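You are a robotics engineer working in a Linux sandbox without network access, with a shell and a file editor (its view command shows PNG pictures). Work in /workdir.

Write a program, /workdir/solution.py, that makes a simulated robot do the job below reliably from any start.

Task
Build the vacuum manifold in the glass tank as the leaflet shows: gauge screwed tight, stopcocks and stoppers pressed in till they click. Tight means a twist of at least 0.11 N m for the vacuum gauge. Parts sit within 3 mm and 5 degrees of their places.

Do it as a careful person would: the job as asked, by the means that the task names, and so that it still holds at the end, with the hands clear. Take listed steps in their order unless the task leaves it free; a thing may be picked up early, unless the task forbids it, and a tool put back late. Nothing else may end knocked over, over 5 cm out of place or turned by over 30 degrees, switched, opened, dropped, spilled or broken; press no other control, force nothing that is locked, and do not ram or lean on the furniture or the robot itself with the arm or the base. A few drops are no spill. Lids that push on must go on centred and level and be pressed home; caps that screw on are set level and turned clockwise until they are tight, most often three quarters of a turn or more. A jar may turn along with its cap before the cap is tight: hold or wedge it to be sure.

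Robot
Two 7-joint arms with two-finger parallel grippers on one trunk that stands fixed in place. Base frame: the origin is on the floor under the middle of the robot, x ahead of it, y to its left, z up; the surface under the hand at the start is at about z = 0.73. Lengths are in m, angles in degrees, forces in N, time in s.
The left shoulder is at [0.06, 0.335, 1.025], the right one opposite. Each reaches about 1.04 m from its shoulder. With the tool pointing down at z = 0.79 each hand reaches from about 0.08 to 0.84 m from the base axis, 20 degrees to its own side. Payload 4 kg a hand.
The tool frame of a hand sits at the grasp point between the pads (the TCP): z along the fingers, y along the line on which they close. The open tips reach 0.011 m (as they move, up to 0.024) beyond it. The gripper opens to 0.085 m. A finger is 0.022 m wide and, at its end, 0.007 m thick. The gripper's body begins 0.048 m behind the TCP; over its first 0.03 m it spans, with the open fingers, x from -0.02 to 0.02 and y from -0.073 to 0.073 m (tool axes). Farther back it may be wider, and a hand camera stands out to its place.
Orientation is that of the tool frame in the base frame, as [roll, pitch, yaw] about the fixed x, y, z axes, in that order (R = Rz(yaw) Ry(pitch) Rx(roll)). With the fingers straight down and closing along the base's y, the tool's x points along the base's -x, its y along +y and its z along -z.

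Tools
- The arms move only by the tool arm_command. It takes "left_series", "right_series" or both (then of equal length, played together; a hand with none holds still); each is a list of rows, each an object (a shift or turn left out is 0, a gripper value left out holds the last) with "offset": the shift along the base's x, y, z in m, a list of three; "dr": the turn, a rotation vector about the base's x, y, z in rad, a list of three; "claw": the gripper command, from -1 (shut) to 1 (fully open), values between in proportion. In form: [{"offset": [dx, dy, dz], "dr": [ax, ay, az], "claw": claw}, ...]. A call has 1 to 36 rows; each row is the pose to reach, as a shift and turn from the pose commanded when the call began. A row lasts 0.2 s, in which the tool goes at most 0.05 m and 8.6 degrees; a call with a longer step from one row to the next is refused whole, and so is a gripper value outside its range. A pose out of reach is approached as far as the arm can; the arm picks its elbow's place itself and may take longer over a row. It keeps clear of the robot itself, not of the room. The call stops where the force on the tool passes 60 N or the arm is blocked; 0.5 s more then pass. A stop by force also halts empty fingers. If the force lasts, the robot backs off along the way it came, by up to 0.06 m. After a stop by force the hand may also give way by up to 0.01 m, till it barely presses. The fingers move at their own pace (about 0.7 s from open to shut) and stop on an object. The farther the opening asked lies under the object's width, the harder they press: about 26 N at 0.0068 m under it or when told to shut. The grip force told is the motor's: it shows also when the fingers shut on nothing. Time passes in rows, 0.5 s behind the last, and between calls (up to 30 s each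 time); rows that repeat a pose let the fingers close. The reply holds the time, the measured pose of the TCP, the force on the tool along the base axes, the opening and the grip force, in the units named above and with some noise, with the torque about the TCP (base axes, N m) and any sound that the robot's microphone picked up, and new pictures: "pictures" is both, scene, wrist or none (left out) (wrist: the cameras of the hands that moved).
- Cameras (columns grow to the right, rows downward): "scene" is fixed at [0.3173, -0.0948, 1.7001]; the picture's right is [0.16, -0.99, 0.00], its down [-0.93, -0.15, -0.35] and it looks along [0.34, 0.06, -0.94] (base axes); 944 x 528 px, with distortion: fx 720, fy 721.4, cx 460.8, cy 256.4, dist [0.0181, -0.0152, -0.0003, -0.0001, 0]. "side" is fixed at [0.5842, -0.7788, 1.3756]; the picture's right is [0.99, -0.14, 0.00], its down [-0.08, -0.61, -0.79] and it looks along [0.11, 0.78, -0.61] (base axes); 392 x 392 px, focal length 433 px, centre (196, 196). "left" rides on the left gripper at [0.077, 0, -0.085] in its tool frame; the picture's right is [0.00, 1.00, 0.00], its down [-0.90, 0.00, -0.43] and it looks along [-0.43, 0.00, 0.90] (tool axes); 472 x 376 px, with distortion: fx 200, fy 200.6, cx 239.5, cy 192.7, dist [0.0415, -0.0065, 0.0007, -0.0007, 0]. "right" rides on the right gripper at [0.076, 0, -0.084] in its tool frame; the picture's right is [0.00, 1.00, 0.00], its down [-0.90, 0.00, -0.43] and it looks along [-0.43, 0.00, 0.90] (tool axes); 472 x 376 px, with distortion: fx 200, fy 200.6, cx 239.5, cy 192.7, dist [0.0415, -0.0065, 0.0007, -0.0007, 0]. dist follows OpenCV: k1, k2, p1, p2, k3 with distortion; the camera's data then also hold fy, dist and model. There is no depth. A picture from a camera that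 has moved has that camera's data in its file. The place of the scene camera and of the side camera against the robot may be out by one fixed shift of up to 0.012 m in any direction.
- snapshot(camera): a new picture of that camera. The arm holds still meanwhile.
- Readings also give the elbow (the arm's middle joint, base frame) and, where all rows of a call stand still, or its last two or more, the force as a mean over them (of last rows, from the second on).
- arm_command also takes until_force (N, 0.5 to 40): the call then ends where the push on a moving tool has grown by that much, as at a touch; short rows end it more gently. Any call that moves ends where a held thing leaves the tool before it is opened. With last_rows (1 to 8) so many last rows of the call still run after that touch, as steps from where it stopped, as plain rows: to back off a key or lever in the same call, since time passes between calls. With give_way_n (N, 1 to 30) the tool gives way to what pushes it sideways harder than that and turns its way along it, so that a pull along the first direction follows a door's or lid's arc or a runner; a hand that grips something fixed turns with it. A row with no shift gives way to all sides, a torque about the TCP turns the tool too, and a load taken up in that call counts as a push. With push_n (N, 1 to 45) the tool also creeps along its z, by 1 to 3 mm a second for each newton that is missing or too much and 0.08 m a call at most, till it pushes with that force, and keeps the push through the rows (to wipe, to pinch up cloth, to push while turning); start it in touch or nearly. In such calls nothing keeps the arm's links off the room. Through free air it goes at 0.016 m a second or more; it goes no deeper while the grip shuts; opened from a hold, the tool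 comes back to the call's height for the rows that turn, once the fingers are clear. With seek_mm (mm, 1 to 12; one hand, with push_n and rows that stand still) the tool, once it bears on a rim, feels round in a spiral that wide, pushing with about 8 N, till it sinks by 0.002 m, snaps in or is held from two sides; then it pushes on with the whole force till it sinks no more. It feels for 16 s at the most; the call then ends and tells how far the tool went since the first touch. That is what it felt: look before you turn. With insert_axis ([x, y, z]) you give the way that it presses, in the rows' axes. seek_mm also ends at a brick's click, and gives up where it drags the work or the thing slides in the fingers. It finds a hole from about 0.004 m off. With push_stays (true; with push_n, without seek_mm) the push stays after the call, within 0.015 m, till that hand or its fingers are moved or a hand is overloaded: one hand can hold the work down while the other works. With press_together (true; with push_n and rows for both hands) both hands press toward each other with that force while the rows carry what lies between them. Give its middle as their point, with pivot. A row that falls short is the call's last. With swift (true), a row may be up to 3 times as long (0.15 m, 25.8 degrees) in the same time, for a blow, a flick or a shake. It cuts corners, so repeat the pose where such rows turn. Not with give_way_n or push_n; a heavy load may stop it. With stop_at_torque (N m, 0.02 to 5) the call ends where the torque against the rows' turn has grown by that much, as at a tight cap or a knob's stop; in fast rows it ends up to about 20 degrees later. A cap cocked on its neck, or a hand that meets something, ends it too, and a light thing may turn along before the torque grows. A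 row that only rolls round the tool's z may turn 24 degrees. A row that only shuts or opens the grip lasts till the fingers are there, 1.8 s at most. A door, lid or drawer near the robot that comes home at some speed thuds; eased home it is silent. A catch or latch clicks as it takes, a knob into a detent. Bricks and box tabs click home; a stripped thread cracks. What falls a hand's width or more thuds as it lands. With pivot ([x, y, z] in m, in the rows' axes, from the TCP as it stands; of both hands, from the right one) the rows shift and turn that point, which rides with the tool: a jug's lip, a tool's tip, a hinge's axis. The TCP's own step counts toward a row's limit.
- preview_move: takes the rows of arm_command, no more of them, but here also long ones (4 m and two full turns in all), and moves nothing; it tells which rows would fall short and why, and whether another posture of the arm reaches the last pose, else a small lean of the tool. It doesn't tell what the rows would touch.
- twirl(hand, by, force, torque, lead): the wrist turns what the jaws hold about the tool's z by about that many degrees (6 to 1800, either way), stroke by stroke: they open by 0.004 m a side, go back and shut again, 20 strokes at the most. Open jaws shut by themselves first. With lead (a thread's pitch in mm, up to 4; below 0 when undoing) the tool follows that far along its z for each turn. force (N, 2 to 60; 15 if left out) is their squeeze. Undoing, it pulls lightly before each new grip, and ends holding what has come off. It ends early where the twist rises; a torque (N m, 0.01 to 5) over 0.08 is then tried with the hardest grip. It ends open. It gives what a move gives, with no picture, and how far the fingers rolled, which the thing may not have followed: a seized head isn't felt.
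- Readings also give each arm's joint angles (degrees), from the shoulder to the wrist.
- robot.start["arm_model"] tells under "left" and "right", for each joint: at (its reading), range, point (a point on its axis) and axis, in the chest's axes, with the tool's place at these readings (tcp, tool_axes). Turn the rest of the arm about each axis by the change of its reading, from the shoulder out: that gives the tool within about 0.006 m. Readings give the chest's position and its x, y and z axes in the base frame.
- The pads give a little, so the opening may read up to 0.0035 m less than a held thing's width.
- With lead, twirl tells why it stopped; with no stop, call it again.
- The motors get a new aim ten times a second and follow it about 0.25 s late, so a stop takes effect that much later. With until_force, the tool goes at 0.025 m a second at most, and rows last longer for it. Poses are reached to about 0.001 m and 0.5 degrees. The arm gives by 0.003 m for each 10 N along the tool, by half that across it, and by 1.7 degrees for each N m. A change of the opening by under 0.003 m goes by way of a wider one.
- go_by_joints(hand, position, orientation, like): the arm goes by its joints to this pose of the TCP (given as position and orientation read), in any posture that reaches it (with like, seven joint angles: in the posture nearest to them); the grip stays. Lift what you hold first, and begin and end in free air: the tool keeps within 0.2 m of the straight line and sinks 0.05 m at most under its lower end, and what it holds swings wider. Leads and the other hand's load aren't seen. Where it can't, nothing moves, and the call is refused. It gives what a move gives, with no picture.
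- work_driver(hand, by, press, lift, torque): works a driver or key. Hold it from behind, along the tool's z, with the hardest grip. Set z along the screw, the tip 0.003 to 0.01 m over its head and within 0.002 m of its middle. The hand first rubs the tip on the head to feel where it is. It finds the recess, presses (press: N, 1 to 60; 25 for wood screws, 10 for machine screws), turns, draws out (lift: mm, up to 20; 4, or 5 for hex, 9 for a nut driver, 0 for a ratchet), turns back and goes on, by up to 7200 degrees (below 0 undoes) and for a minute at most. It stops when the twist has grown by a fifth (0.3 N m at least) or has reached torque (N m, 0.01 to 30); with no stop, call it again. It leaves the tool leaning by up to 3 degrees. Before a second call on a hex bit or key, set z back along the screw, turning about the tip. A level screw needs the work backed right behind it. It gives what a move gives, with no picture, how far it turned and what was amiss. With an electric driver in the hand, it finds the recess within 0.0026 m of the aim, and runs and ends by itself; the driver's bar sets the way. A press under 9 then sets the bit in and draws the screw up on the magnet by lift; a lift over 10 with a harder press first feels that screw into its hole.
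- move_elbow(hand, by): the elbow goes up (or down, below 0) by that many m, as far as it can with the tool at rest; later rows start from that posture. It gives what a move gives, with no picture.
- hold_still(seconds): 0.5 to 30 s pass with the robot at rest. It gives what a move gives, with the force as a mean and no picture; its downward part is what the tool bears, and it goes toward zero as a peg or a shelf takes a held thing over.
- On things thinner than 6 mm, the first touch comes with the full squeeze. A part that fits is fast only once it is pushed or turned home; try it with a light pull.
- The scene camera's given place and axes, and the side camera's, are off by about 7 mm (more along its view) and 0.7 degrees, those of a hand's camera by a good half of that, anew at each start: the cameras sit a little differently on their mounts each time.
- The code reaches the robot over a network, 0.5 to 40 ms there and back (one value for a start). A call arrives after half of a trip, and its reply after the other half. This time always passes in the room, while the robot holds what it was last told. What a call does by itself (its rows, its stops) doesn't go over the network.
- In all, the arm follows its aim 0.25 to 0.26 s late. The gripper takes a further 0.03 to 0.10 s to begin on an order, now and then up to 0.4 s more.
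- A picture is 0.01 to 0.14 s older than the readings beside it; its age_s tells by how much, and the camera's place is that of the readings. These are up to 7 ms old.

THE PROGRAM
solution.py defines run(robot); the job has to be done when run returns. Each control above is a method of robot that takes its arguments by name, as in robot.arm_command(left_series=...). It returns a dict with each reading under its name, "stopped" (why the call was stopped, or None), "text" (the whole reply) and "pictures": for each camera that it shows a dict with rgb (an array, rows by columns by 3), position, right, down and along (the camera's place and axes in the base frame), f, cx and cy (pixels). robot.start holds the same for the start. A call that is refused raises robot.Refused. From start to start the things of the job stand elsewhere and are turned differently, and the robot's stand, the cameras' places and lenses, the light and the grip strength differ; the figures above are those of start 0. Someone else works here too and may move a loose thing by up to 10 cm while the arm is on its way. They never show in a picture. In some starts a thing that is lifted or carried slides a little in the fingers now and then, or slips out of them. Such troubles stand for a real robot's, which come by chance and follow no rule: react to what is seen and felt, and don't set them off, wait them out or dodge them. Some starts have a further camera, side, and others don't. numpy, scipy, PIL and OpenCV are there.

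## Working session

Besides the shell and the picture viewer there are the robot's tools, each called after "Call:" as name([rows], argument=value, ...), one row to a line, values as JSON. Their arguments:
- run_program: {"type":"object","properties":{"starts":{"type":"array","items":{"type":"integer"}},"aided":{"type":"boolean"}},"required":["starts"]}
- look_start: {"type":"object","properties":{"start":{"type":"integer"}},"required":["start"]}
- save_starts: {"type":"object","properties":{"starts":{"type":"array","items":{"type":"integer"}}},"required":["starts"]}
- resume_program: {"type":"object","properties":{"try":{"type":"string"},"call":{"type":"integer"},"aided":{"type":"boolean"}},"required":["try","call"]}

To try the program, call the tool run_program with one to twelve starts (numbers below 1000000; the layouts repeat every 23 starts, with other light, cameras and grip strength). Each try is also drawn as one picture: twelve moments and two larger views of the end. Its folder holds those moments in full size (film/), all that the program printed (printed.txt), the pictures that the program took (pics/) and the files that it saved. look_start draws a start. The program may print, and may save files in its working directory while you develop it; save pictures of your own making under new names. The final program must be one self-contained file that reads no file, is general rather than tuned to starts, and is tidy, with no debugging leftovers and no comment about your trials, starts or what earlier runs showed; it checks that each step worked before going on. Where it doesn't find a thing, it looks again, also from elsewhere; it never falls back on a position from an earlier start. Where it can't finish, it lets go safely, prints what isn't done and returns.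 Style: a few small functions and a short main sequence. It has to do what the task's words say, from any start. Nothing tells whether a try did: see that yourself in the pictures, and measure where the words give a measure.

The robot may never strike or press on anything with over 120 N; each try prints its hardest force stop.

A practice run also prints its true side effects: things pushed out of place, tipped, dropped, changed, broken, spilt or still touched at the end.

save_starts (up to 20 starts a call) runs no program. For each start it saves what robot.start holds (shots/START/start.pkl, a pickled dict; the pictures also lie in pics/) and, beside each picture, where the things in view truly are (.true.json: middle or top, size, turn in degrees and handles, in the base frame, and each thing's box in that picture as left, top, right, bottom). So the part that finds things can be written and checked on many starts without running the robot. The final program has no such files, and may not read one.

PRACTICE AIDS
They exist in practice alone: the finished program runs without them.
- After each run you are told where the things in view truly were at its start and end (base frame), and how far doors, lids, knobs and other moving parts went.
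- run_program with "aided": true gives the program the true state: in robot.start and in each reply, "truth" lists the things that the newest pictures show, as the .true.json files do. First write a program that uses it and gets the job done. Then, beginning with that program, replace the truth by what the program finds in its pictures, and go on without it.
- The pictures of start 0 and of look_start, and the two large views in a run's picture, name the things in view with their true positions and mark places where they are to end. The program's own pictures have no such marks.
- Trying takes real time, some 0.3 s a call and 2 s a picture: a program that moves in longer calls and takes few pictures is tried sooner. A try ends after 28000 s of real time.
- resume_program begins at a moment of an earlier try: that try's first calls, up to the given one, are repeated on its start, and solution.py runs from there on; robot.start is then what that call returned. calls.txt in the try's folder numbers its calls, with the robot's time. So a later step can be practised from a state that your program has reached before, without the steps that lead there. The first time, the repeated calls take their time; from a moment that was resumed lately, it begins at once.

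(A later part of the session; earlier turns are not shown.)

```bash
cd /workdir; cat src/f_arm.py src/g_look.py
```

```text
# ---------------------------------------------------------------- moving an arm

UPPER_ARM, FOREARM, WRIST, REACH = 421, 314.5, 310, 718
USUAL_JOINTS = (-10, 10, -10, 105, 0, 65, 0)
DOWN = np.diag([-1, 1, -1])


class Trouble(Exception):
    """A step did not work, and these things may no longer be where they were."""

    def __init__(self, message, *doubted):
        super().__init__(message)
        self.doubted = doubted


def attitude(spin, lean):
    """The tool's axes: fingers down, spun about the vertical, then leaning by a level vector of degrees."""
    return turn(np.cross(lean, Z)) @ turn(np.multiply.outer(spin, Z)) @ DOWN


def paced(poses, step, angle=8):
    """Poses along the way through these, at most a step and an angle apart; the first is left out."""
    shift, turning = gap(poses[:-1], poses[1:])
    times = np.r_[0, np.cumsum(np.maximum(norm(shift) / step, norm(turning) / angle) + 1e-6)]
    ticks = spread(0, times[-1], 1)[1:]
    return frame(np.transpose([np.interp(ticks, times, poses[:, i, 3]) for i in range(3)]),
                 Slerp(times, Rotation.from_matrix(poses[:, :3, :3]))(ticks).as_matrix())


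class Arm:
    def __init__(self, robot, hand):
        self.robot, self.hand, self.side = robot, hand, HANDS[hand]
        self.shoulder = np.array(robot.start['chest position']) * 1000 + [60, 335 * self.side, 0]
        self.camera, self.tone, self.load, self.hold, self.parked, self.clicks = None, None, None, None, False, 0
        self.read(robot.start)
        self.socket = inv(self.pose) @ camera_pose(robot.start['pictures'][hand])

    def read(self, reply):
        """Take in a reply. The load, if there is one, moves with the hand, as hold tells."""
        place, angles, opening, self.force, self.torque, self.joints = (
            np.array(reply[f'{self.hand}_{name}'])
            for name in ('position', 'orientation', 'grip_width', 'ft_force', 'wrist_torque', 'joint angles'))
        self.pose = frame(place * 1000, Rotation.from_euler('xyz', angles, degrees=True).as_matrix())
        self.opening, self.stopped = opening * 1000, reply['stopped']
        heard = ' '.join(re.findall(r'heard:.*', reply['text']))
        self.clicks += heard.count('snap') - heard.count('pop')
        if self.load:
            self.load.pose = self.pose @ self.hold

    def picture(self):
        picture = self.robot.snapshot(camera=self.hand)['pictures'][self.hand]
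        mount = self.camera.mount if self.camera else np.zeros(6)
        return View(self.hand, picture, self.pose, self.opening, self.socket, mount)

    def view(self):
        view = self.picture()
        classify(view, self.tone)
        return view

    def watch_load(self, view):
        """Follow the load if it has slid or tipped in the fingers."""
        held, views = Thing(self.load.kind, self.hold), [view.in_hand()]
        pads, up, long = Z * (fingertip(self.opening) - 6), self.pose[2, :3], not held.shape.small
        tight, loose = (motions([X * (0.3 + long), Y * 0.15, up * slide], [Y, self.hold[:3, 2] * 0.2 * long]) for slide in (0.3, 1.5))
        seen = kept = best_fit(held, [(self.hold, tight)], views, [], pads)
        if kept.score < 0.5:
            slid = best_fit(held, [(shifted(turned(self.hold, Y * tip, pads), -up * drop), loose) for drop, tip in
                                   lattice((0, 3, 6, 9, 12), (0, -5, 5, -10, 10, -17, 17, -25, 25))], views, [], pads)
            seen = slid if slid.score > max(kept.score + 0.2, 0.5) else kept
        log('   hold', held.kind, round(kept.score, 2), *(['slid', round(slid.score, 2), round(norm(slid.skin - held.skin).max(), 1), 'TAKEN' * (seen is slid)] if kept.score < 0.5 else []), 'change', *gap(self.hold, seen.pose), 'was', tdiff(self.load), 'is', tdiff(Thing(held.kind, self.pose @ seen.pose)))
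        if seen.score > 0.35 and (seen is not kept or held.kind not in ('tube', 'rack')):
            follow_lever(seen, views)
            self.hold, self.load.pose = seen.pose, self.pose @ seen.pose

    def body(self):
        return Thing('hand', self.pose, hand_shape(round(self.opening)))

    def outline(self):
        """Points on the hand and its load, in the tool's frame."""
        skin = hand_shape(round(self.opening)).skin
        return np.r_[skin, apply(self.hold, self.load.shape.skin[::3])] if self.load else skin

    def posture(self, poses, about=160):
        """The way from shoulder to wrist, the lean, and the twist of the wrist away from the arm's bearing."""
        span = poses[..., :3, 3] - WRIST * poses[..., :3, 2] - self.shoulder
        lean = unit(poses[..., :3, 2] * [1, 1, 0]) * (180 - tilt(poses))[..., None]
        spin = np.degrees(np.arctan2(-poses[..., 1, 0] - poses[..., 0, 1], poses[..., 1, 1] - poses[..., 0, 0]))
        return span, lean, (self.side * (spin - bearing(span)) - about + 180) % 360 + about - 180

    def stance(self, place, lean, twist):
        span = place - WRIST * attitude(0, lean)[..., 2] - self.shoulder
        return frame(place, attitude(bearing(span) + self.side * twist, lean))

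    def strain(self, poses):
        """How near the poses are to the arm's limits: 0 is easy, beyond 1 is out of reach."""
        span, _, twist = self.posture(poses)
        far, along = norm(span), poses[..., :3, 2]
        slope = np.arcsin(span[..., 2] / far) - np.arccos(np.clip(
            (far ** 2 + FOREARM ** 2 - UPPER_ARM ** 2) / (2 * far * FOREARM), -1, 1))
        bend = np.degrees(slope - np.arctan2(along[..., 2], np.sum(along * heading(bearing(span)), -1)))
        return np.max([0 * far, 1 + (far - REACH) / 60, (400 - far) / 80, (bend - 97) / 13, (30 - bend) / 20,
                       (np.abs(twist - 160) - 125) / 25, (-self.side * span[..., 1] - 400) / 130], 0)

    def drawn_in(self, poses, least):
        """The poses moved toward the shoulder by so much, or by more where they are out of reach."""
        span = self.posture(poses)[0]
        excess = norm(span[:, :2]) - np.sqrt(np.maximum(REACH ** 2 - span[:, 2] ** 2, 300 ** 2))
        return shifted(poses, -heading(bearing(span)) * np.maximum(excess, least)[:, None])

    def shaft(self, pose, start, end):
        """Poses straight above this one from one height to another, drawn in where they are out of reach."""
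        return self.drawn_in(shifted(pose, np.outer(spread(start, end, 15), Z)), 0)

    def route(self, goal, relief, start=None):
        """Poses that lead the hand and its load up, over all that is in the way, and down to the goal."""
        ends, outline = np.array([self.pose if start is None else start, goal]), self.outline()
        about = np.clip(165 - self.joints[6], 90, 250) if start is None else 160
        span, lean, twist = self.posture(ends, np.array([about, 160]))
        spin = bearing(span) + self.side * twist
        effort = max(norm(gap(*ends)[0]) / 15, (np.ptp(spin) + norm(lean[1] - lean[0])) / 6, 1)
        shares = np.c_[spread(1, 0, 1 / effort), spread(0, 1, 1 / effort)]
        poses = frame(shares @ ends[:, :3, 3], attitude(shares @ spin, shares @ lean))
        for _ in range(15):
            rise = np.maximum(relief.depth(apply(poses, outline)) + 15, 0)
            heights = poses[:, 2, 3] + ndimage.maximum_filter1d(rise * (rise < 380), 3)
            poses[:, 2, 3] = np.minimum(np.maximum.accumulate(heights), np.maximum.accumulate(heights[::-1])[::-1])
            poses = self.drawn_in(poses, 15 * ndimage.maximum_filter1d(rise >= 380, 5))
            if rise.max() < 1:
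                break
        up, down = poses[[0, -1], 2, 3] - ends[:, 2, 3]
        return np.concatenate([self.shaft(ends[0], 0, up)[1:], poses, self.shaft(goal, down, 0)[:-1], [goal]])

    def rows(self, poses):
        rows, last = [], 0 * Z
        for shift, turning in zip(*gap(self.pose, np.array(poses))):
            last = min(turning, turning - 360 * unit(turning), key=lambda option: norm(option - last))
            rows.append({'offset': list(shift / 1000), 'dr': list(np.radians(last))})
        return rows

    def manages(self, poses):
        """Whether the arm can go through these poses from where it is."""
        some = poses[np.unique(np.int_(np.linspace(0, len(poses) - 1, 36)))]
        try:
            return 'every row is in reach' in self.robot.preview_move(**{f'{self.hand}_series': self.rows(some)})['text']
        except self.robot.Refused:
            return False

    def command(self, poses, opening=None, **options):
        rows = self.rows(poses)
        if opening is not None:
            rows[0]['claw'] = opening / 42.5 - 1
        self.parked = False
        self.read(self.robot.arm_command(**{f'{self.hand}_series': rows}, **options))
        if self.load and self.opening < GRIPS[self.load.kind].width - 4:
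            lost, self.load = self.load, None
            raise Trouble(f'the {lost.kind} slipped out of the fingers', lost)

    def follow(self, poses, step=40, opening=None, **options):
        """Go through the poses; returns whether something stopped the hand."""
        rows = paced(np.array([self.pose, *poses]), step)
        for part in np.array_split(np.r_[rows, rows[-1:]], len(rows) // 35 + 1):
            self.command([*paced(np.array([self.pose, part[0]]), 48, 8.5), *part[1:]], opening, **options)
            if self.stopped:
                return True
        return False

    def go(self, poses, step=40, opening=None, **options):
        if self.follow(poses, step, opening, **options):
            raise Trouble(f'the {self.hand} hand was stopped on its way')

    def rise(self, height, step=12):
        self.go(self.shaft(self.pose, 0, height)[1:], step)

    def tidy_posture(self):
        """Bring elbow and wrist back to their usual posture, with the hand where it is."""
        if np.abs(self.joints - USUAL_JOINTS)[2:6].max() > 60:
            angles = Rotation.from_matrix(self.pose[:3, :3]).as_euler('xyz', degrees=True)
            with contextlib.suppress(self.robot.Refused):
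                self.read(self.robot.go_by_joints(hand=self.hand, position=list(self.pose[:3, 3] / 1000),
                                                  orientation=list(angles), like=[*USUAL_JOINTS[:6], self.joints[6]]))

    def settle(self, pose, within=0.6, tries=3):
        """Take out the error that a move has left."""
        for _ in range(tries):
            shift, turning = gap(self.pose, pose)
            if norm(shift[:2]) < within and abs(shift[2]) < 1.2 and norm(turning) < 0.5:
                break
            self.go([pose], 10)

    def grip(self, opening):
        self.command([self.pose], opening)

# ---------------------------------------------------------------- looking round

OUTLOOKS = [((480, 230, 950), (0, 0, 0), 30), ((560, 40, 930), (20, 0, 0), 45), ((590, 100, 945), (22, -12, 0), 120),
            ((610, 50, 945), (36, 0, 0), 215), ((520, 130, 930), (10, 0, 0), 215), ((560, 100, 940), (20, 15, 0), 290)]
PARTS = ['tank', 'rack', 'gasket', 'cover', 'tube stand', 'parts stand', 'gauge', *CARTRIDGES,
         *['tube', 'stopcock', 'stopper'] * 4]
OVERHEAD = TABLE + 85


class Bench:
    """The two arms, and the things known on the table in front of them, the leaflet first."""

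    def __init__(self, robot):
        self.arms = [Arm(robot, hand) for hand in HANDS]
        self.things, self.confirmed, self.wall, self.beside = [], set(), TABLE, TABLE

    def the(self, kind):
        return next((thing for thing in self.things if thing.kind == kind), None)

    def loose(self):
        return [thing for thing in self.things[1:] if not thing.base and all(arm.load is not thing for arm in self.arms)]

    def others(self, *things):
        return [thing for thing in self.things if thing not in things]

    def riders(self, thing):
        """The parts that have been fitted to a thing, and those fitted to them."""
        return [rider for part in self.things if part.base is thing for rider in (part, *self.riders(part))]

    def move(self, thing, pose):
        for rider in self.riders(thing):
            rider.pose = pose @ inv(thing.pose) @ rider.pose
        thing.pose = pose

    def missing(self):
        return list((Counter(PARTS) - Counter(thing.kind for thing in self.things)).elements())

    def relief(self, arm, floor=OVERHEAD):
        """What this arm has to pass over, with room for unknown things up to the floor."""
        hands = [other.body() for other in self.arms if other is not arm]
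        return Relief(self.others(arm.load) + hands, np.maximum(self.beside, floor))

    def travel(self, arm, goal, opening=None):
        """Take the hand to the goal; the other hand makes way."""
        self.park(*[other for other in self.arms if other is not arm])
        arm.go(arm.route(goal, self.relief(arm)), opening=opening)

    def park(self, arm):
        if not arm.parked:
            goal = arm.stance(np.array([330, 460 * arm.side, 1010]), 0 * Z, np.clip(165 - arm.joints[6], 60, 200))
            arm.follow(arm.route(goal, self.relief(arm)))
            if not arm.load:
                arm.tidy_posture()
            arm.parked = True

    def first_look(self):
        """Views of the table from a few fixed, high poses; they tell how the cameras sit and where the leaflet is."""
        views = []
        for arm in self.arms:
            for place, lean, twist in OUTLOOKS:
                mirror = np.array([1, arm.side, 1])
                self.travel(arm, arm.stance(place * mirror, lean * mirror, twist))
                views.append(arm.picture())
            arm.camera, arm.tone = views[-1], usual_table_tone(views[-len(OUTLOOKS):])
            for view in views[-len(OUTLOOKS):]:
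                classify(view, arm.tone)
        self.things = [find_leaflet(views, calibrate(views))]
        self.wall, self.beside = surroundings(self.things[0])
        return views

    def viewpoints(self, arm, aims, distance, relief):
        """Poses of the hand, clear of everything, from which its camera has one of the aims in the middle."""
        leans = np.r_[[(0, 0)], lattice((22, 45), (-70, -35, 0, 35, 70))]
        aim, lean, twist = lattice(range(len(aims)), range(len(leans)), (30, 80, 130, 180, 230, 290)).T
        lean = heading(bearing(aims[aim] - arm.shoulder) + leans[lean, 1]) * leans[lean, :1]
        sight = apply(arm.camera.on_hand, np.array([0, -0.2, 0.98]) * distance)
        poses = arm.stance(aims[aim], lean, twist) @ frame(-sight)
        rise = relief.depth(apply(poses, arm.outline()[::2])) + 15
        poses = shifted(poses, Z * np.maximum(rise, 0)[:, None])
        return poses[(arm.strain(poses) < 1) & (rise < 120)]

    def next_view(self, arms, points, need, earlier, distance, floor):
        """The arm and the pose whose view best adds to what the earlier ones show of the points."""
        some = np.random.default_rng(len(earlier)).choice(len(points), 10, p=need ** 2 / np.sum(need ** 2))
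        aims = np.r_[[need @ points / need.sum()], points[some] if np.ptp(points, axis=0).max() > distance else points[:0]]
        eyes, options = np.array([view.eye for view in earlier] + [1e4 * Z]), []
        for arm in arms:
            poses = self.viewpoints(arm, aims, distance, self.relief(arm, floor))
            cameras = poses @ arm.camera.on_hand
            fresh = ramp(norm(cameras[:, None, :3, 3] - eyes).min(1), 0, distance / 2)
            shift, turning = gap(arm.pose, poses) if len(poses) else (poses[:, 0], poses[:, 0])
            ease = 1 / (1 + norm(shift) / 2000 + norm(turning) / 700 + arm.strain(poses) / 10 + arm.parked / 4)
            gains = np.minimum(arm.camera.worth(points, distance, cameras) * fresh[:, None], need) * ease[:, None]
            blocks = self.things + [other.body() for other in self.arms if other is not arm and not other.parked]
            options += [(gains[i, ~hidden(cameras[i, :3, 3], points, blocks)].sum(), arm, poses[i])
                        for i in np.argsort(-gains.sum(1))[:30]]
        for gain, arm, pose in sorted(options, key=lambda option: -option[0])[:8]:
            if gain > 0.02 * len(points) and arm.manages(arm.route(pose, self.relief(arm))):
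                return arm, pose
        return None, None

    def look_over(self, points, want, distance, floor=OVERHEAD, views=()):
        """Add views, from about this distance, till each point has been seen from as many sides as wanted."""
        views, arms = list(views), [arm for arm in self.arms if not arm.load]
        for _ in range(24):
            seen = sum(view.worth(points, distance) * ~hidden(view.eye, points, self.things) for view in views)
            need = np.clip(want - seen + np.zeros(len(points)), 0, 1)
            arm, pose = self.next_view(arms, points, need, views, distance, floor) if need.mean() > 0.03 else (None, None)
            if not arm:
                break
            self.travel(arm, pose)
            views.append(arm.view())
        return views

    def find(self, views, points, small, doubted=()):
        """Find the doubted things and the missing ones, either the small or the large, round the points."""
        stale = [thing for thing in doubted if thing.shape.small == small]
        wanted = [kind for kind in self.missing() if SHAPES[kind].small == small] + [thing.kind for thing in stale]
        known = self.others(*[t for thing in doubted if thing.shape.small >= small for t in (thing, *self.riders(thing))])
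        for new in Search(views, points, known).find(wanted) if wanted else ():
            if new.kind == 'tank':
                face_front(new, views)
            old = min((t for t in stale if t.kind == new.kind), key=lambda t: norm(t.middle - new.middle), default=None)
            log('   found', new.kind, new.middle, round(tilt(new.pose)), round(new.score, 2), old and gap(old.pose, new.pose)[0], tdiff(new))
            if old:
                stale.remove(old)
                if norm(old.middle - new.middle) < 3:
                    self.confirmed.add(old)
                old.score = new.score
                self.move(old, new.pose)
            else:
                self.things.append(new)
        self.things = self.others(*[thing for thing in stale if not self.riders(thing)])

    def search(self, points, doubted, want, distance):
        """Look over the points afresh and find there the doubted things and whatever else is missing."""
        views = self.look_over(points, want, distance)
        for small in (False, True):
            self.find(views, points, small, doubted)

    def inspect(self, thing):
        """Look at a thing from nearby and settle anew what it is and how it lies."""
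        self.search(thing.skin[::len(thing.skin) // 40] + Z, [thing], 1.3 if thing.shape.small else 0.8, 180)

    def company(self, thing):
        """The thing and all that may have moved with it: the stand that it is in, and the parts on or near either."""
        stands = [t for t in self.things if t.kind in STANDS and support(thing.middle + Z * 100, [t]) > TABLE]
        return list({thing, *stands, *[t for t in self.loose() for large in (thing, *stands)
                                       if t.shape.small and norm(t.middle - large.middle) < large.shape.radius]})

    def look_for(self, doubted=()):
        """Find things that are no longer where they were, and any other that is missing."""
        for thing in doubted:
            if thing in self.things:
                around = thing.middle * [1, 1, 0] + lattice(spread(-110, 110, 20), spread(-110, 110, 20), [TABLE + 20])
                self.search(around, self.company(thing), 1.7, 220)
        for distance in (260, 190):
            if self.missing():
                self.search(table_points(self.things[0], 30), [t for t in self.loose() if t.score < 0.5], 2, distance)

    def survey(self):
        views = self.first_look()
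        points = table_points(self.things[0], 30)
        views = self.look_over(points, 3, 300, OVERHEAD + 35, views)
        for small in (False, True):
            self.find(views, points, small)
            refine(views, [thing for thing in self.loose() if thing.score > 0.5])
        log('mounts', *[arm.camera.mount for arm in self.arms])
        for thing in self.loose():
            if thing.kind != 'tube' and (thing.score < 0.55 or tilt(thing.pose) > 3):
                self.inspect(thing)
        self.look_for()

    def showing(self, thing, views):
        points, others = apply(thing.pose, thing.shape.edges[::3, 0]), self.others(thing)
        return [view for view in views if view.shows(points, others).mean() > 0.4]

    def refit(self, thing, views):
        """The thing where the views show it, with how clearly they do; not a number if they cannot tell."""
        seen, views = Thing(thing.kind, thing.pose), self.showing(thing, views)
        seen.score = np.nan
        if views:
            starts = [(shifted(thing.pose, way), slack_of(thing)) for way in (0 * Z, *3.5 * heading(np.arange(0, 360, 60)))]
            seen = best_fit(thing, starts, views, self.others(thing))
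        seen.exact = follow_lever(seen, views)
        return seen

    def check(self, arm, place, focus):
        """Take a picture, refit the load and the thing in focus to it, and see that the things round the place
        are still there."""
        view, doubted = arm.view(), []
        if arm.load:
            arm.watch_load(view)
        for thing in self.things[1:]:
            near = thing in self.loose() and thing.kind != 'tube' and norm((thing.middle - place)[:2]) < 110 + thing.shape.radius
            if thing is focus or near:
                seen = self.refit(thing, [view])
                if thing is focus or seen.score < 0.4: log('   seen', '*' * (thing is focus), thing.kind, round(seen.score, 2), 'was', round(thing.score, 2), gap(thing.pose, seen.pose)[0], round(gap(thing.pose, seen.pose)[1][2], 1), tdiff(seen))
                if seen.score < (0.35 if thing is focus else 0.2):
                    doubted += [self.the('tank') if thing.base else thing] * (thing not in self.confirmed)
                    self.confirmed |= {thing} if thing.base else set()
                elif thing is focus and seen.score > 0:
                    self.move(thing, seen.pose)
        if doubted:
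            raise Trouble(f'the {doubted[0].kind} was not where it had been', *doubted)
```

```bash
cd /workdir; cat src/h_plan.py src/i_act.py
```

```text
# ---------------------------------------------------------------- choosing a grasp

Grip = namedtuple('Grip', 'width low high alike')
GRIPS = {'rack': Grip(14, 46, 81, 180), 'gasket': Grip(60, 6, 11, 180), 'cover': Grip(60, 5, 18, 180),
         'tube': Grip(16, 40, 75, 15), 'gauge': Grip(37.7, 23, 40, 15), 'stopcock': Grip(14.5, 9, 33, 360),
         'stopper': Grip(17.8, 7, 19, 15), **dict.fromkeys(CARTRIDGES, Grip(19.4, 61.5, 70, 15))}
LEANS = np.array([0, 8, 16, 25, 35, 45, 55, 70, 90, 110, 125, 135])
SPARE, NARROW = np.array([22, 11, 5]), np.array([0, 0.6, 1.6])
Move = namedtuple('Move', 'cost arm grasp opening seat spin release')


class Seat:
    """A place for a part on a base: a thing, another seat or None for the table. The part sinks into it by
    depth, the last of which it may drop. A seat that is not final is only a rest on the way."""

    def __init__(self, kind, base, offset, depth=0, drop=0, final=True):
        self.kind, self.base, self.offset, self.depth, self.drop, self.final = kind, base, offset, depth, drop, final
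        self.thing, self.done = None, False

    @property
    def footing(self):
        return getattr(self.base, 'thing', self.base)

    @property
    def goal(self):
        return (self.footing.pose if self.footing else self.base.goal if self.base else frame()) @ self.offset


def sunk(thing, things):
    """How far a part has to rise to be clear of the hole that it may stand in."""
    return max(support(thing.middle + Z * 100, [t for t in things if t is not thing]) - thing.skin[:, 2].min(), 0)


@functools.cache
def grasps(kind):
    """Poses of the tool in the part's frame, by turn about its axis and by style, and what speaks against each."""
    width, low, high, _ = GRIPS[kind]
    long = width > 50
    styles = lattice(np.unique([LEANS, -LEANS]), (2, 4, 7, 11), (-50, -25, 0, 25, 50) if long else (-5, 0, 5))
    lean, depth, aside = styles[np.abs(styles[:, 0]) < 30 if long else (styles[:, 2] == 0) | (np.abs(styles[:, 0]) > 30)].T
    tools = (frame(np.outer(aside * long, X) + Z * max(high - 6, (low + high) / 2), turn(np.outer(lean, Y)) @ DOWN)
             @ frame(np.outer(aside * (not long), X) + np.outer(depth - fingertip(width), Z)))
    line = local(tools, np.outer(spread(low, high, 0.5), Z)) + (X * long * aside[:, None])[:, None] @ tools[:, :3, :3]
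    touch = np.sum((np.abs(line[..., 0]) < 11) & (line[..., 2] < fingertip(width)), 1) / 2
    costs = 2.5 * ramp(touch, min(high - low, 12), 4) + NEVER * (touch < 4) + (11 - depth) / 8 + np.abs(aside) / 12
    tools = frame(axes=turn(np.outer(range(0, 360, 180 if long else 15), Z)))[:, None] @ tools
    costs = costs + 3 * (kind == 'stopcock') * ramp(tools[..., 1, 0], -0.75, 0.7)
    skin = local(tools, SHAPES[kind].skin[SHAPES[kind].skin[:, 2] > low - 12][::3])
    clash = [distance_to(solid, skin).min(-1) < 0.7 for solid in hand_shape(round(width + 3)).solids[:7]]
    return tools, costs + NEVER * np.any(clash, 0)


class Planner:
    """Weighs the ways to take a part to a seat, also by way of places where it is set down and gripped anew."""

    def __init__(self, bench, thing, later=()):
        self.bench, self.thing, self.kind = bench, thing, thing.kind
        self.others = bench.others(thing)
        self.now, self.then = Relief(self.others, bench.wall), Relief([*self.others, *later], bench.wall)
        self.beside = Relief(self.others[:1], bench.beside)
        self.tools, self.own = grasps(self.kind)

    def crowding(self, tools, relief):
        """For each of SPARE, what speaks against these poses of the hand, opened by so much more."""
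        skins = [apply(np.float32(tools), np.float32(hand_shape(round(GRIPS[self.kind].width + spare)).skin))
                 for spare in (0, *SPARE)]
        shut, *opened = map(relief.crowding, skins)
        return np.maximum(shut, opened).T + NARROW + 3 * (self.beside.depth(skins[0], 0) > 0)[:, None]

    def table(self, pose, relief, lift=0):
        """By arm, turn and style: what speaks against that grasp on the part in this pose."""
        tools = pose @ self.tools
        lean = 180 - tilt(tools)
        strain = np.array([np.maximum(arm.strain(tools), arm.strain(shifted(tools, Z * (lift + 25))))
                           for arm in self.bench.arms])
        costs, open_ = np.full(lean.shape, float(NEVER)), (self.own.min(0) < NEVER) & (lean < 58) & (strain.min(0) < 1)
        costs[open_] = self.crowding(tools[open_], relief).min(1) if open_.any() else NEVER
        return costs + lean / 12 + strain + NEVER * (strain >= 1)

    def arrivals(self, seat, relief, alike):
        """The tables for a seat, with the part turned about its axis by each multiple of an angle."""
        table = self.table(shifted(seat.goal, Z * seat.drop), relief, seat.depth - seat.drop)
        return [(np.roll(table, -angle * table.shape[1] // 360, 1), seat, angle) for angle in range(0, 360, alike)]

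    def free_spots(self, count):
        """The places on the table, near the robot, that are farthest from everything."""
        leaflet = self.others[0]
        spots = apply(table_frame(leaflet), lattice(spread(-290, 290, 8), spread(-335, -40, 8), [0]))
        points = np.concatenate([thing.skin[::3] for thing in self.bench.things])
        room = KDTree(points[:, :2]).query(spots[:, :2])[0]
        for _ in range(count):
            best = np.argmax(np.minimum(room, 80) - norm(spots - [520, 0, TABLE]) / 20)
            if room[best] > self.thing.shape.radius + 6:
                yield spots[best]
            room = np.minimum(room, norm(spots - spots[best]) / 2)

    def upright_rests(self):
        for stand in self.others:
            for pose in homes(stand, self.kind, 1.5):
                seat = Seat(self.kind, stand, pose, stand.shape.height - pose[2, 3], final=False)
                if not any(t.shape.small and norm((t.middle - seat.goal[:3, 3])[:2]) < 32 for t in self.others):
                    yield seat, 1
        for spot in self.free_spots(3):
            yield Seat(self.kind, None, frame(spot), final=False), 0 if self.kind == 'stopper' else 6

    def lying_rests(self):
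        for spot, angle in itertools.product(self.free_spots(2), range(0, 360, 45)):
            pose = set_down(self.kind, turn(Z * angle) @ turn(X * 90) @ turn(Z * 180))
            pose = shifted(pose, spot - apply(pose, self.thing.shape.middle) * [1, 1, 0])
            yield Seat(self.kind, None, pose, final=False), 0

    def moves(self, seat, detours, direct=True):
        """The first moves of the ways to the seat with up to so many rests, the best first."""
        options = self.arrivals(seat, self.then, GRIPS[self.kind].alike)
        final = len(options)
        for rests in (self.upright_rests, self.lying_rests)[:detours]:
            onward = self.own + np.min([table for table, *_ in options], 0)
            for rest, extra in rests():
                for table, _, angle in self.arrivals(rest, self.then, 15):
                    if tilt(rest.goal) < 1 or GRIPS[self.kind].alike == 15 or not 110 < angle < 250:
                        options.append((table + np.min(table + onward) + 3 + extra, rest, angle))
        options = options[0 if direct else final:]
        onward = np.array([table for table, *_ in options] or [self.own[None] + NEVER])
        totals = self.own + self.table(self.thing.pose, self.now, sunk(self.thing, self.others)) + onward.min(0)
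        while totals.min() < NEVER:
            best = arm, *grasp = np.unravel_index(np.argmin(totals), totals.shape)
            _, seat, angle = options[np.argmin(onward[(slice(None), *best)])]
            tool, spin = self.tools[tuple(grasp)], frame(axes=turn(Z * angle))
            ends = [(self.thing.pose @ tool, self.now), (shifted(seat.goal, Z * seat.drop) @ spin @ tool, self.then)]
            opening, release = (GRIPS[self.kind].width + SPARE[np.argmin(self.crowding(pose[None], relief))]
                                for pose, relief in ends)
            yield Move(totals[best], self.bench.arms[arm], tool, opening, seat, spin, release)
            totals[arm][norm(self.tools[..., :3, 2] - tool[:3, 2]) + norm(self.tools[..., :3, 1] - tool[:3, 1]) < 0.3] = NEVER


# ---------------------------------------------------------------- picking and placing

DOWNWARD, WARY = {'insert_axis': [0, 0, -1]}, {'until_force': 7}
PRESS = {'rack': 3, 'gasket': 5, 'cover': 8, 'gauge': 4}
LEEWAY = {'gasket': 0.5, 'cover': 1.2, 'gauge': 5, 'tube': 5, 'rack': 3}
CLICKS = ('stopcock', 'stopper')
DABS = {'tube': 7, 'gauge': 3, 'stopcock': 3, 'cartridge': 6, 'stopper': 7}
SEEKERS = ('gauge', 'stopcock', *CARTRIDGES)
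EDGING = [(-2.5, -1.5, 2.5, 3, 6), (-2.5, -1.5, -3, 3, 6), (1.5, -1.5, -3, 3, 6), (1.5, -1.5, -3, 0, 6),
          (1.5, 1.5, -3, 0, 6), (1.5, 1.5, -3.5, 0, 0), (0.5, 0.5, -5, 0, 0)]
CROSS = np.array([0 * X, X, -X, 0 * X, Y, -Y, 0 * X])
TIGHT = 0.22


def hover(bench, arm, focus, where, height, opening=None):
    """Come down to this height over where(), a pose that follows the thing in focus, and look at it."""
    def tips():
        return apply(where(), Z * 20)

    tall = max([OVERHEAD] + [t.skin[:, 2].max() for t in bench.others(arm.load)[1:]
                             if norm((t.middle - tips())[:2]) < 120 + t.shape.radius])
    safe = tall + 12 - apply(where(), arm.outline())[:, 2].min()
    bench.travel(arm, arm.shaft(where(), 0, max(safe, height))[-1], opening)
    bench.check(arm, tips(), focus)
    if safe > height + 15:
        arm.go(arm.shaft(where(), safe, height), 20, **(WARY if arm.load else {}))
        bench.check(arm, tips(), focus)


def grip(arm, thing, opening):
    """Shut the fingers on the thing, which thereby comes to their middle and squares up with them."""
    arm.grip(0)
    if not -3.5 < arm.opening - GRIPS[thing.kind].width < 2:
        let_go(arm, opening, 30)
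        raise Trouble(f'the fingers did not shut on the {thing.kind} as they should', thing)
    hold = inv(arm.pose) @ thing.pose
    middle = apply(hold, Z * GRIPS[thing.kind].high)
    level = hold[:3, 2] if thing.shape.small or thing.kind == 'rack' else hold[:3, 0]
    hold = turned(hold, np.degrees(np.cross(level, unit(level * [1, 0, 1]))), middle)
    arm.load, arm.hold = thing, shifted(hold, -Y * middle[1])


def let_go(arm, opening, rise):
    arm.load = None
    arm.grip(opening)
    arm.rise(rise)


def take(bench, thing, move):
    """Come down on the thing and grip it."""
    arm, planned = move.arm, thing.pose
    clear = thing.skin[:, 2].max() - apply(thing.pose @ move.grasp, hand_shape(round(move.opening)).skin)[:, 2].min()
    hover(bench, arm, thing, lambda: thing.pose @ move.grasp, clear + 15, move.opening)
    if norm(gap(planned, thing.pose)[0]) > 5 or norm(gap(planned, thing.pose)[1]) > 20:
        raise Trouble(f'the {thing.kind} stands a little otherwise than planned for')
    tool = thing.pose @ move.grasp
    arm.go(arm.shaft(tool, arm.pose[2, 3] - tool[2, 3], clear + 3), 12)
    arm.settle(shifted(tool, Z * (clear + 3)), 1)
    if arm.follow([tool], 4, until_force=4) and arm.pose[2, 3] > tool[2, 3] + 2:
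        arm.rise(clear + 10)
        raise Trouble(f'the fingers met something on their way to the {thing.kind}', thing)
    arm.settle(tool)
    grip(arm, thing, move.opening)


def way_in(seat, attempt):
    """Poses of the part, in the seat's frame, that bring its foot into the opening. A small part comes straight
    down, a little elsewhere at each attempt; a long one goes in with one end first, and then with one side."""
    shape = SHAPES[seat.kind]
    if shape.small:
        return frame(heading(attempt * 140) * 0.7 * (attempt > 1) + np.outer([2.5, -4], Z) + Z * seat.depth)
    corner, flip = shape.skin[shape.skin[:, 2] < 0.1].max(0), frame(axes=turn(Z * 180 * attempt))
    return np.array([flip @ frame(corner + [x, y, seat.depth + z], turn([-roll, pitch, 0])) @ frame(-corner) @ flip
                     for x, y, z, pitch, roll in EDGING])


def enter(arm, seat, spin):
    """Get the foot of the load into the seat; where dabbing fails, feel round for the way in."""
    def inside():
        return local(seat.goal, arm.load.pose[:3, 3])[2] < seat.depth - 2

    for attempt in range(DABS.get(family(seat.kind), 2)):
        poses = seat.goal @ way_in(seat, attempt) @ spin @ inv(arm.hold)
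        arm.go(poses[:1], 8, **({} if attempt else WARY))
        arm.settle(poses[0], 0.5 if arm.load.shape.small else 1)
        arm.follow(poses[1:], 1, until_force=2.5 if arm.load.shape.small else 15)
        log('   dab', attempt, local(seat.goal, arm.load.pose[:3, 3]) - Z * seat.depth, gap(seat.goal @ spin, arm.load.pose)[1])
        if inside():
            return True
    if seat.kind in SEEKERS:
        arm.command([arm.pose] * 3, push_n=5, seek_mm=3, **DOWNWARD)
    return inside()


def press(arm, force):
    arm.command([arm.pose] * 6, push_n=force, give_way_n=1, **DOWNWARD)


def press_to_click(arm, clicks):
    """Press till so many things in all have clicked in; on a cartridge only lightly, or its stopcock pops out."""
    for force in (4, 7, 12) if arm.load.kind == 'stopcock' else (3,):
        if arm.clicks < clicks:
            press(arm, force)


def lower(arm, seat, spin):
    """Lower the load into the seat and press it home. Returns how much is left to go."""
    tool, clicks = seat.goal @ spin @ inv(arm.hold), arm.clicks + (seat.final and seat.kind in CLICKS)

    def left():
        return arm.pose[2, 3] - tool[2, 3]

    if not seat.depth:
        arm.settle(shifted(tool, Z * 2.5))
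    if not seat.depth or enter(arm, seat, spin):
        line = shifted(arm.pose, -Z * left()) if arm.load.shape.small else tool
        for _ in range(5):
            before = left()
            for height, step in (seat.drop + 4, 5), (seat.drop or -2, 1.2):
                if left() > height + step:
                    arm.follow([shifted(line, Z * height)], step, until_force=2.5 if arm.load.shape.small else 4)
            if seat.final and seat.kind in PRESS:
                press(arm, PRESS[seat.kind])
            if left() < seat.drop + 2 or left() > before - 2:
                break
        press_to_click(arm, clicks)
    for reach in (2, 3.5) * (seat.final and seat.kind in ('gasket', 'cover')):
        if left() > 0.7:
            arm.command(paced(shifted(arm.pose, CROSS @ seat.goal[:3, :3].T * reach), reach / 3), push_n=3, **DOWNWARD)
            press(arm, PRESS[seat.kind])
    return left() - seat.drop


def best_outlook(arm, pose, base):
    """The shift of the hand that lets its camera see most of the base, past the load."""
    shifts = np.concatenate([heading(np.arange(0, 360, 30)) * far for far in (60, 100)])
    points = apply(base.pose, base.shape.edges[:, 0])

    def seen(tool):
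        camera = tool @ arm.camera.on_hand
        clear = ~hidden(camera[:3, 3], points, [Thing(arm.load.kind, tool @ arm.hold)])
        return np.mean(arm.camera.sees(arm.camera.pixels(points, camera)) * clear) - ramp(arm.strain(tool), 0.7, 1)

    return max(shifts, key=lambda shift: seen(shifted(pose, shift)) - norm(shift) / 500)


def place(bench, move):
    """Put the load in the move's seat and let go of it."""
    arm, seat, thing, base = move.arm, move.seat, move.arm.load, move.seat.footing

    def tool():
        return seat.goal @ move.spin @ inv(arm.hold)

    aside = best_outlook(arm, shifted(tool(), Z * (seat.depth + 30)), base) if base and not thing.shape.small else 0 * Z
    hover(bench, arm, base, lambda: shifted(tool(), aside), seat.depth + 30)
    arm.go([shifted(tool(), Z * max(arm.pose[2, 3] - tool()[2, 3], seat.depth + 10)), shifted(tool(), Z * (seat.depth + 6))], 15, **WARY)
    log('   aim', thing.kind, seat.goal[:3, 3], arm.clicks)
    left = lower(arm, seat, move.spin)
    log('   left', round(left, 1), 'off', (arm.pose - tool())[:2, 3], arm.clicks)
    if seat.depth and left > LEEWAY.get(thing.kind, 2) or left > 8:
        arm.rise(seat.depth + 10 - min(left, seat.depth), 4)
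        raise Trouble(f'the {thing.kind} did not go in')
    thing.pose = shifted(seat.goal @ move.spin, (arm.pose - tool())[:3, 3] * [1, 1, 0] * (not base))
    if seat.final:
        seat.thing, thing.base, thing.pose = thing, base, seat.goal
    let_go(arm, move.release, seat.drop + 45)


def reseat(bench, move, clicks):
    """Grip a fitted part again, turn it to where it belongs and press till all that popped out has clicked in."""
    arm, part = move.arm, move.seat.thing
    take(bench, part, move._replace(grasp=move.spin @ move.grasp, opening=move.release))
    if part.kind == 'stopcock':
        arm.follow([turned(arm.pose, gap(part.pose, move.seat.goal)[1], part.pose[:3, 3])], push_n=3, give_way_n=1, **DOWNWARD)
    if arm.clicks < clicks:
        arm.follow([shifted(arm.pose, -Z * 2)], 1, until_force=2)
    press_to_click(arm, clicks)
    part.pose = move.seat.goal
    let_go(arm, move.release, 45)


def strokes(bench, gauge):
    """The arm and the poses of its hand, round the gauge clockwise, that make the longest stroke."""
    relief, best = Relief(bench.others(gauge), bench.wall), (0, None, None)
    for arm, lean in itertools.product(bench.arms, (0, 8, -8, 16, -16, 25, -25)):
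        tool = frame(Z * 35, turn(Y * lean) @ DOWN) @ frame(Z * (7 - fingertip(38)))
        poses = frame(gauge.pose[:3, 3], turn(np.outer(np.arange(0, -720, -7.5), Z))) @ tool
        free = (arm.strain(shifted(poses, Z * 10)) < 0.8) & (relief.crowding(apply(poses, hand_shape(54).skin)) < 2)
        runs, count = ndimage.label(free)
        for run in (poses[runs == i + 1] for i in range(count)):
            best = max(best, (len(run) - abs(lean) / 2 - 4 * arm.parked, arm, run), key=lambda option: option[0])
    return best[1:]


def creep(arm, poses, axis):
    """Turn on in small steps; returns whether the twist about the upright axis came up to TIGHT."""
    def twist():
        return arm.torque[2] + np.cross(arm.pose[:3, 3] - axis, arm.force)[2] / 1000

    rest = twist()
    for pose in paced(poses, 10, 4):
        arm.command([frame([*pose[:2, 3], arm.pose[2, 3]], pose[:3, :3])] * 3, push_n=5, **DOWNWARD)
        log('   twist', round(twist() - rest, 2))
        if twist() - rest > TIGHT:
            return True
    return False


def screw_in(bench, gauge):
    """Turn the gauge clockwise in strokes till the twist rises, and then slowly till it is tight."""
    arm, poses = strokes(bench, gauge)
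    log('   stroke', arm.hand, len(poses), tilt(poses[0]))
    around, snug = inv(gauge.pose) @ poses, False
    hover(bench, arm, gauge.base, lambda: gauge.pose @ around[0], 30, 54)
    poses = gauge.pose @ around
    for _ in range(30):
        arm.go([poses[0]], 8)
        arm.settle(poses[0])
        arm.grip(0)
        if abs(arm.opening - GRIPS['gauge'].width) > 3:
            let_go(arm, 54, 40)
            raise Trouble('the fingers did not shut on the gauge as they should', bench.the('tank'))
        if snug and creep(arm, poses[:8], gauge.middle):
            return let_go(arm, 54, 40)
        snug = not snug and arm.follow(shifted(poses, Z * (arm.pose - poses[0])[2, 3]), push_n=5, stop_at_torque=0.15, **DOWNWARD)
        arm.grip(54)
        arm.go(poses[np.argmin(norm(gap(poses, arm.pose)[1]))::-1])
    raise Trouble('the gauge did not get tight')
```

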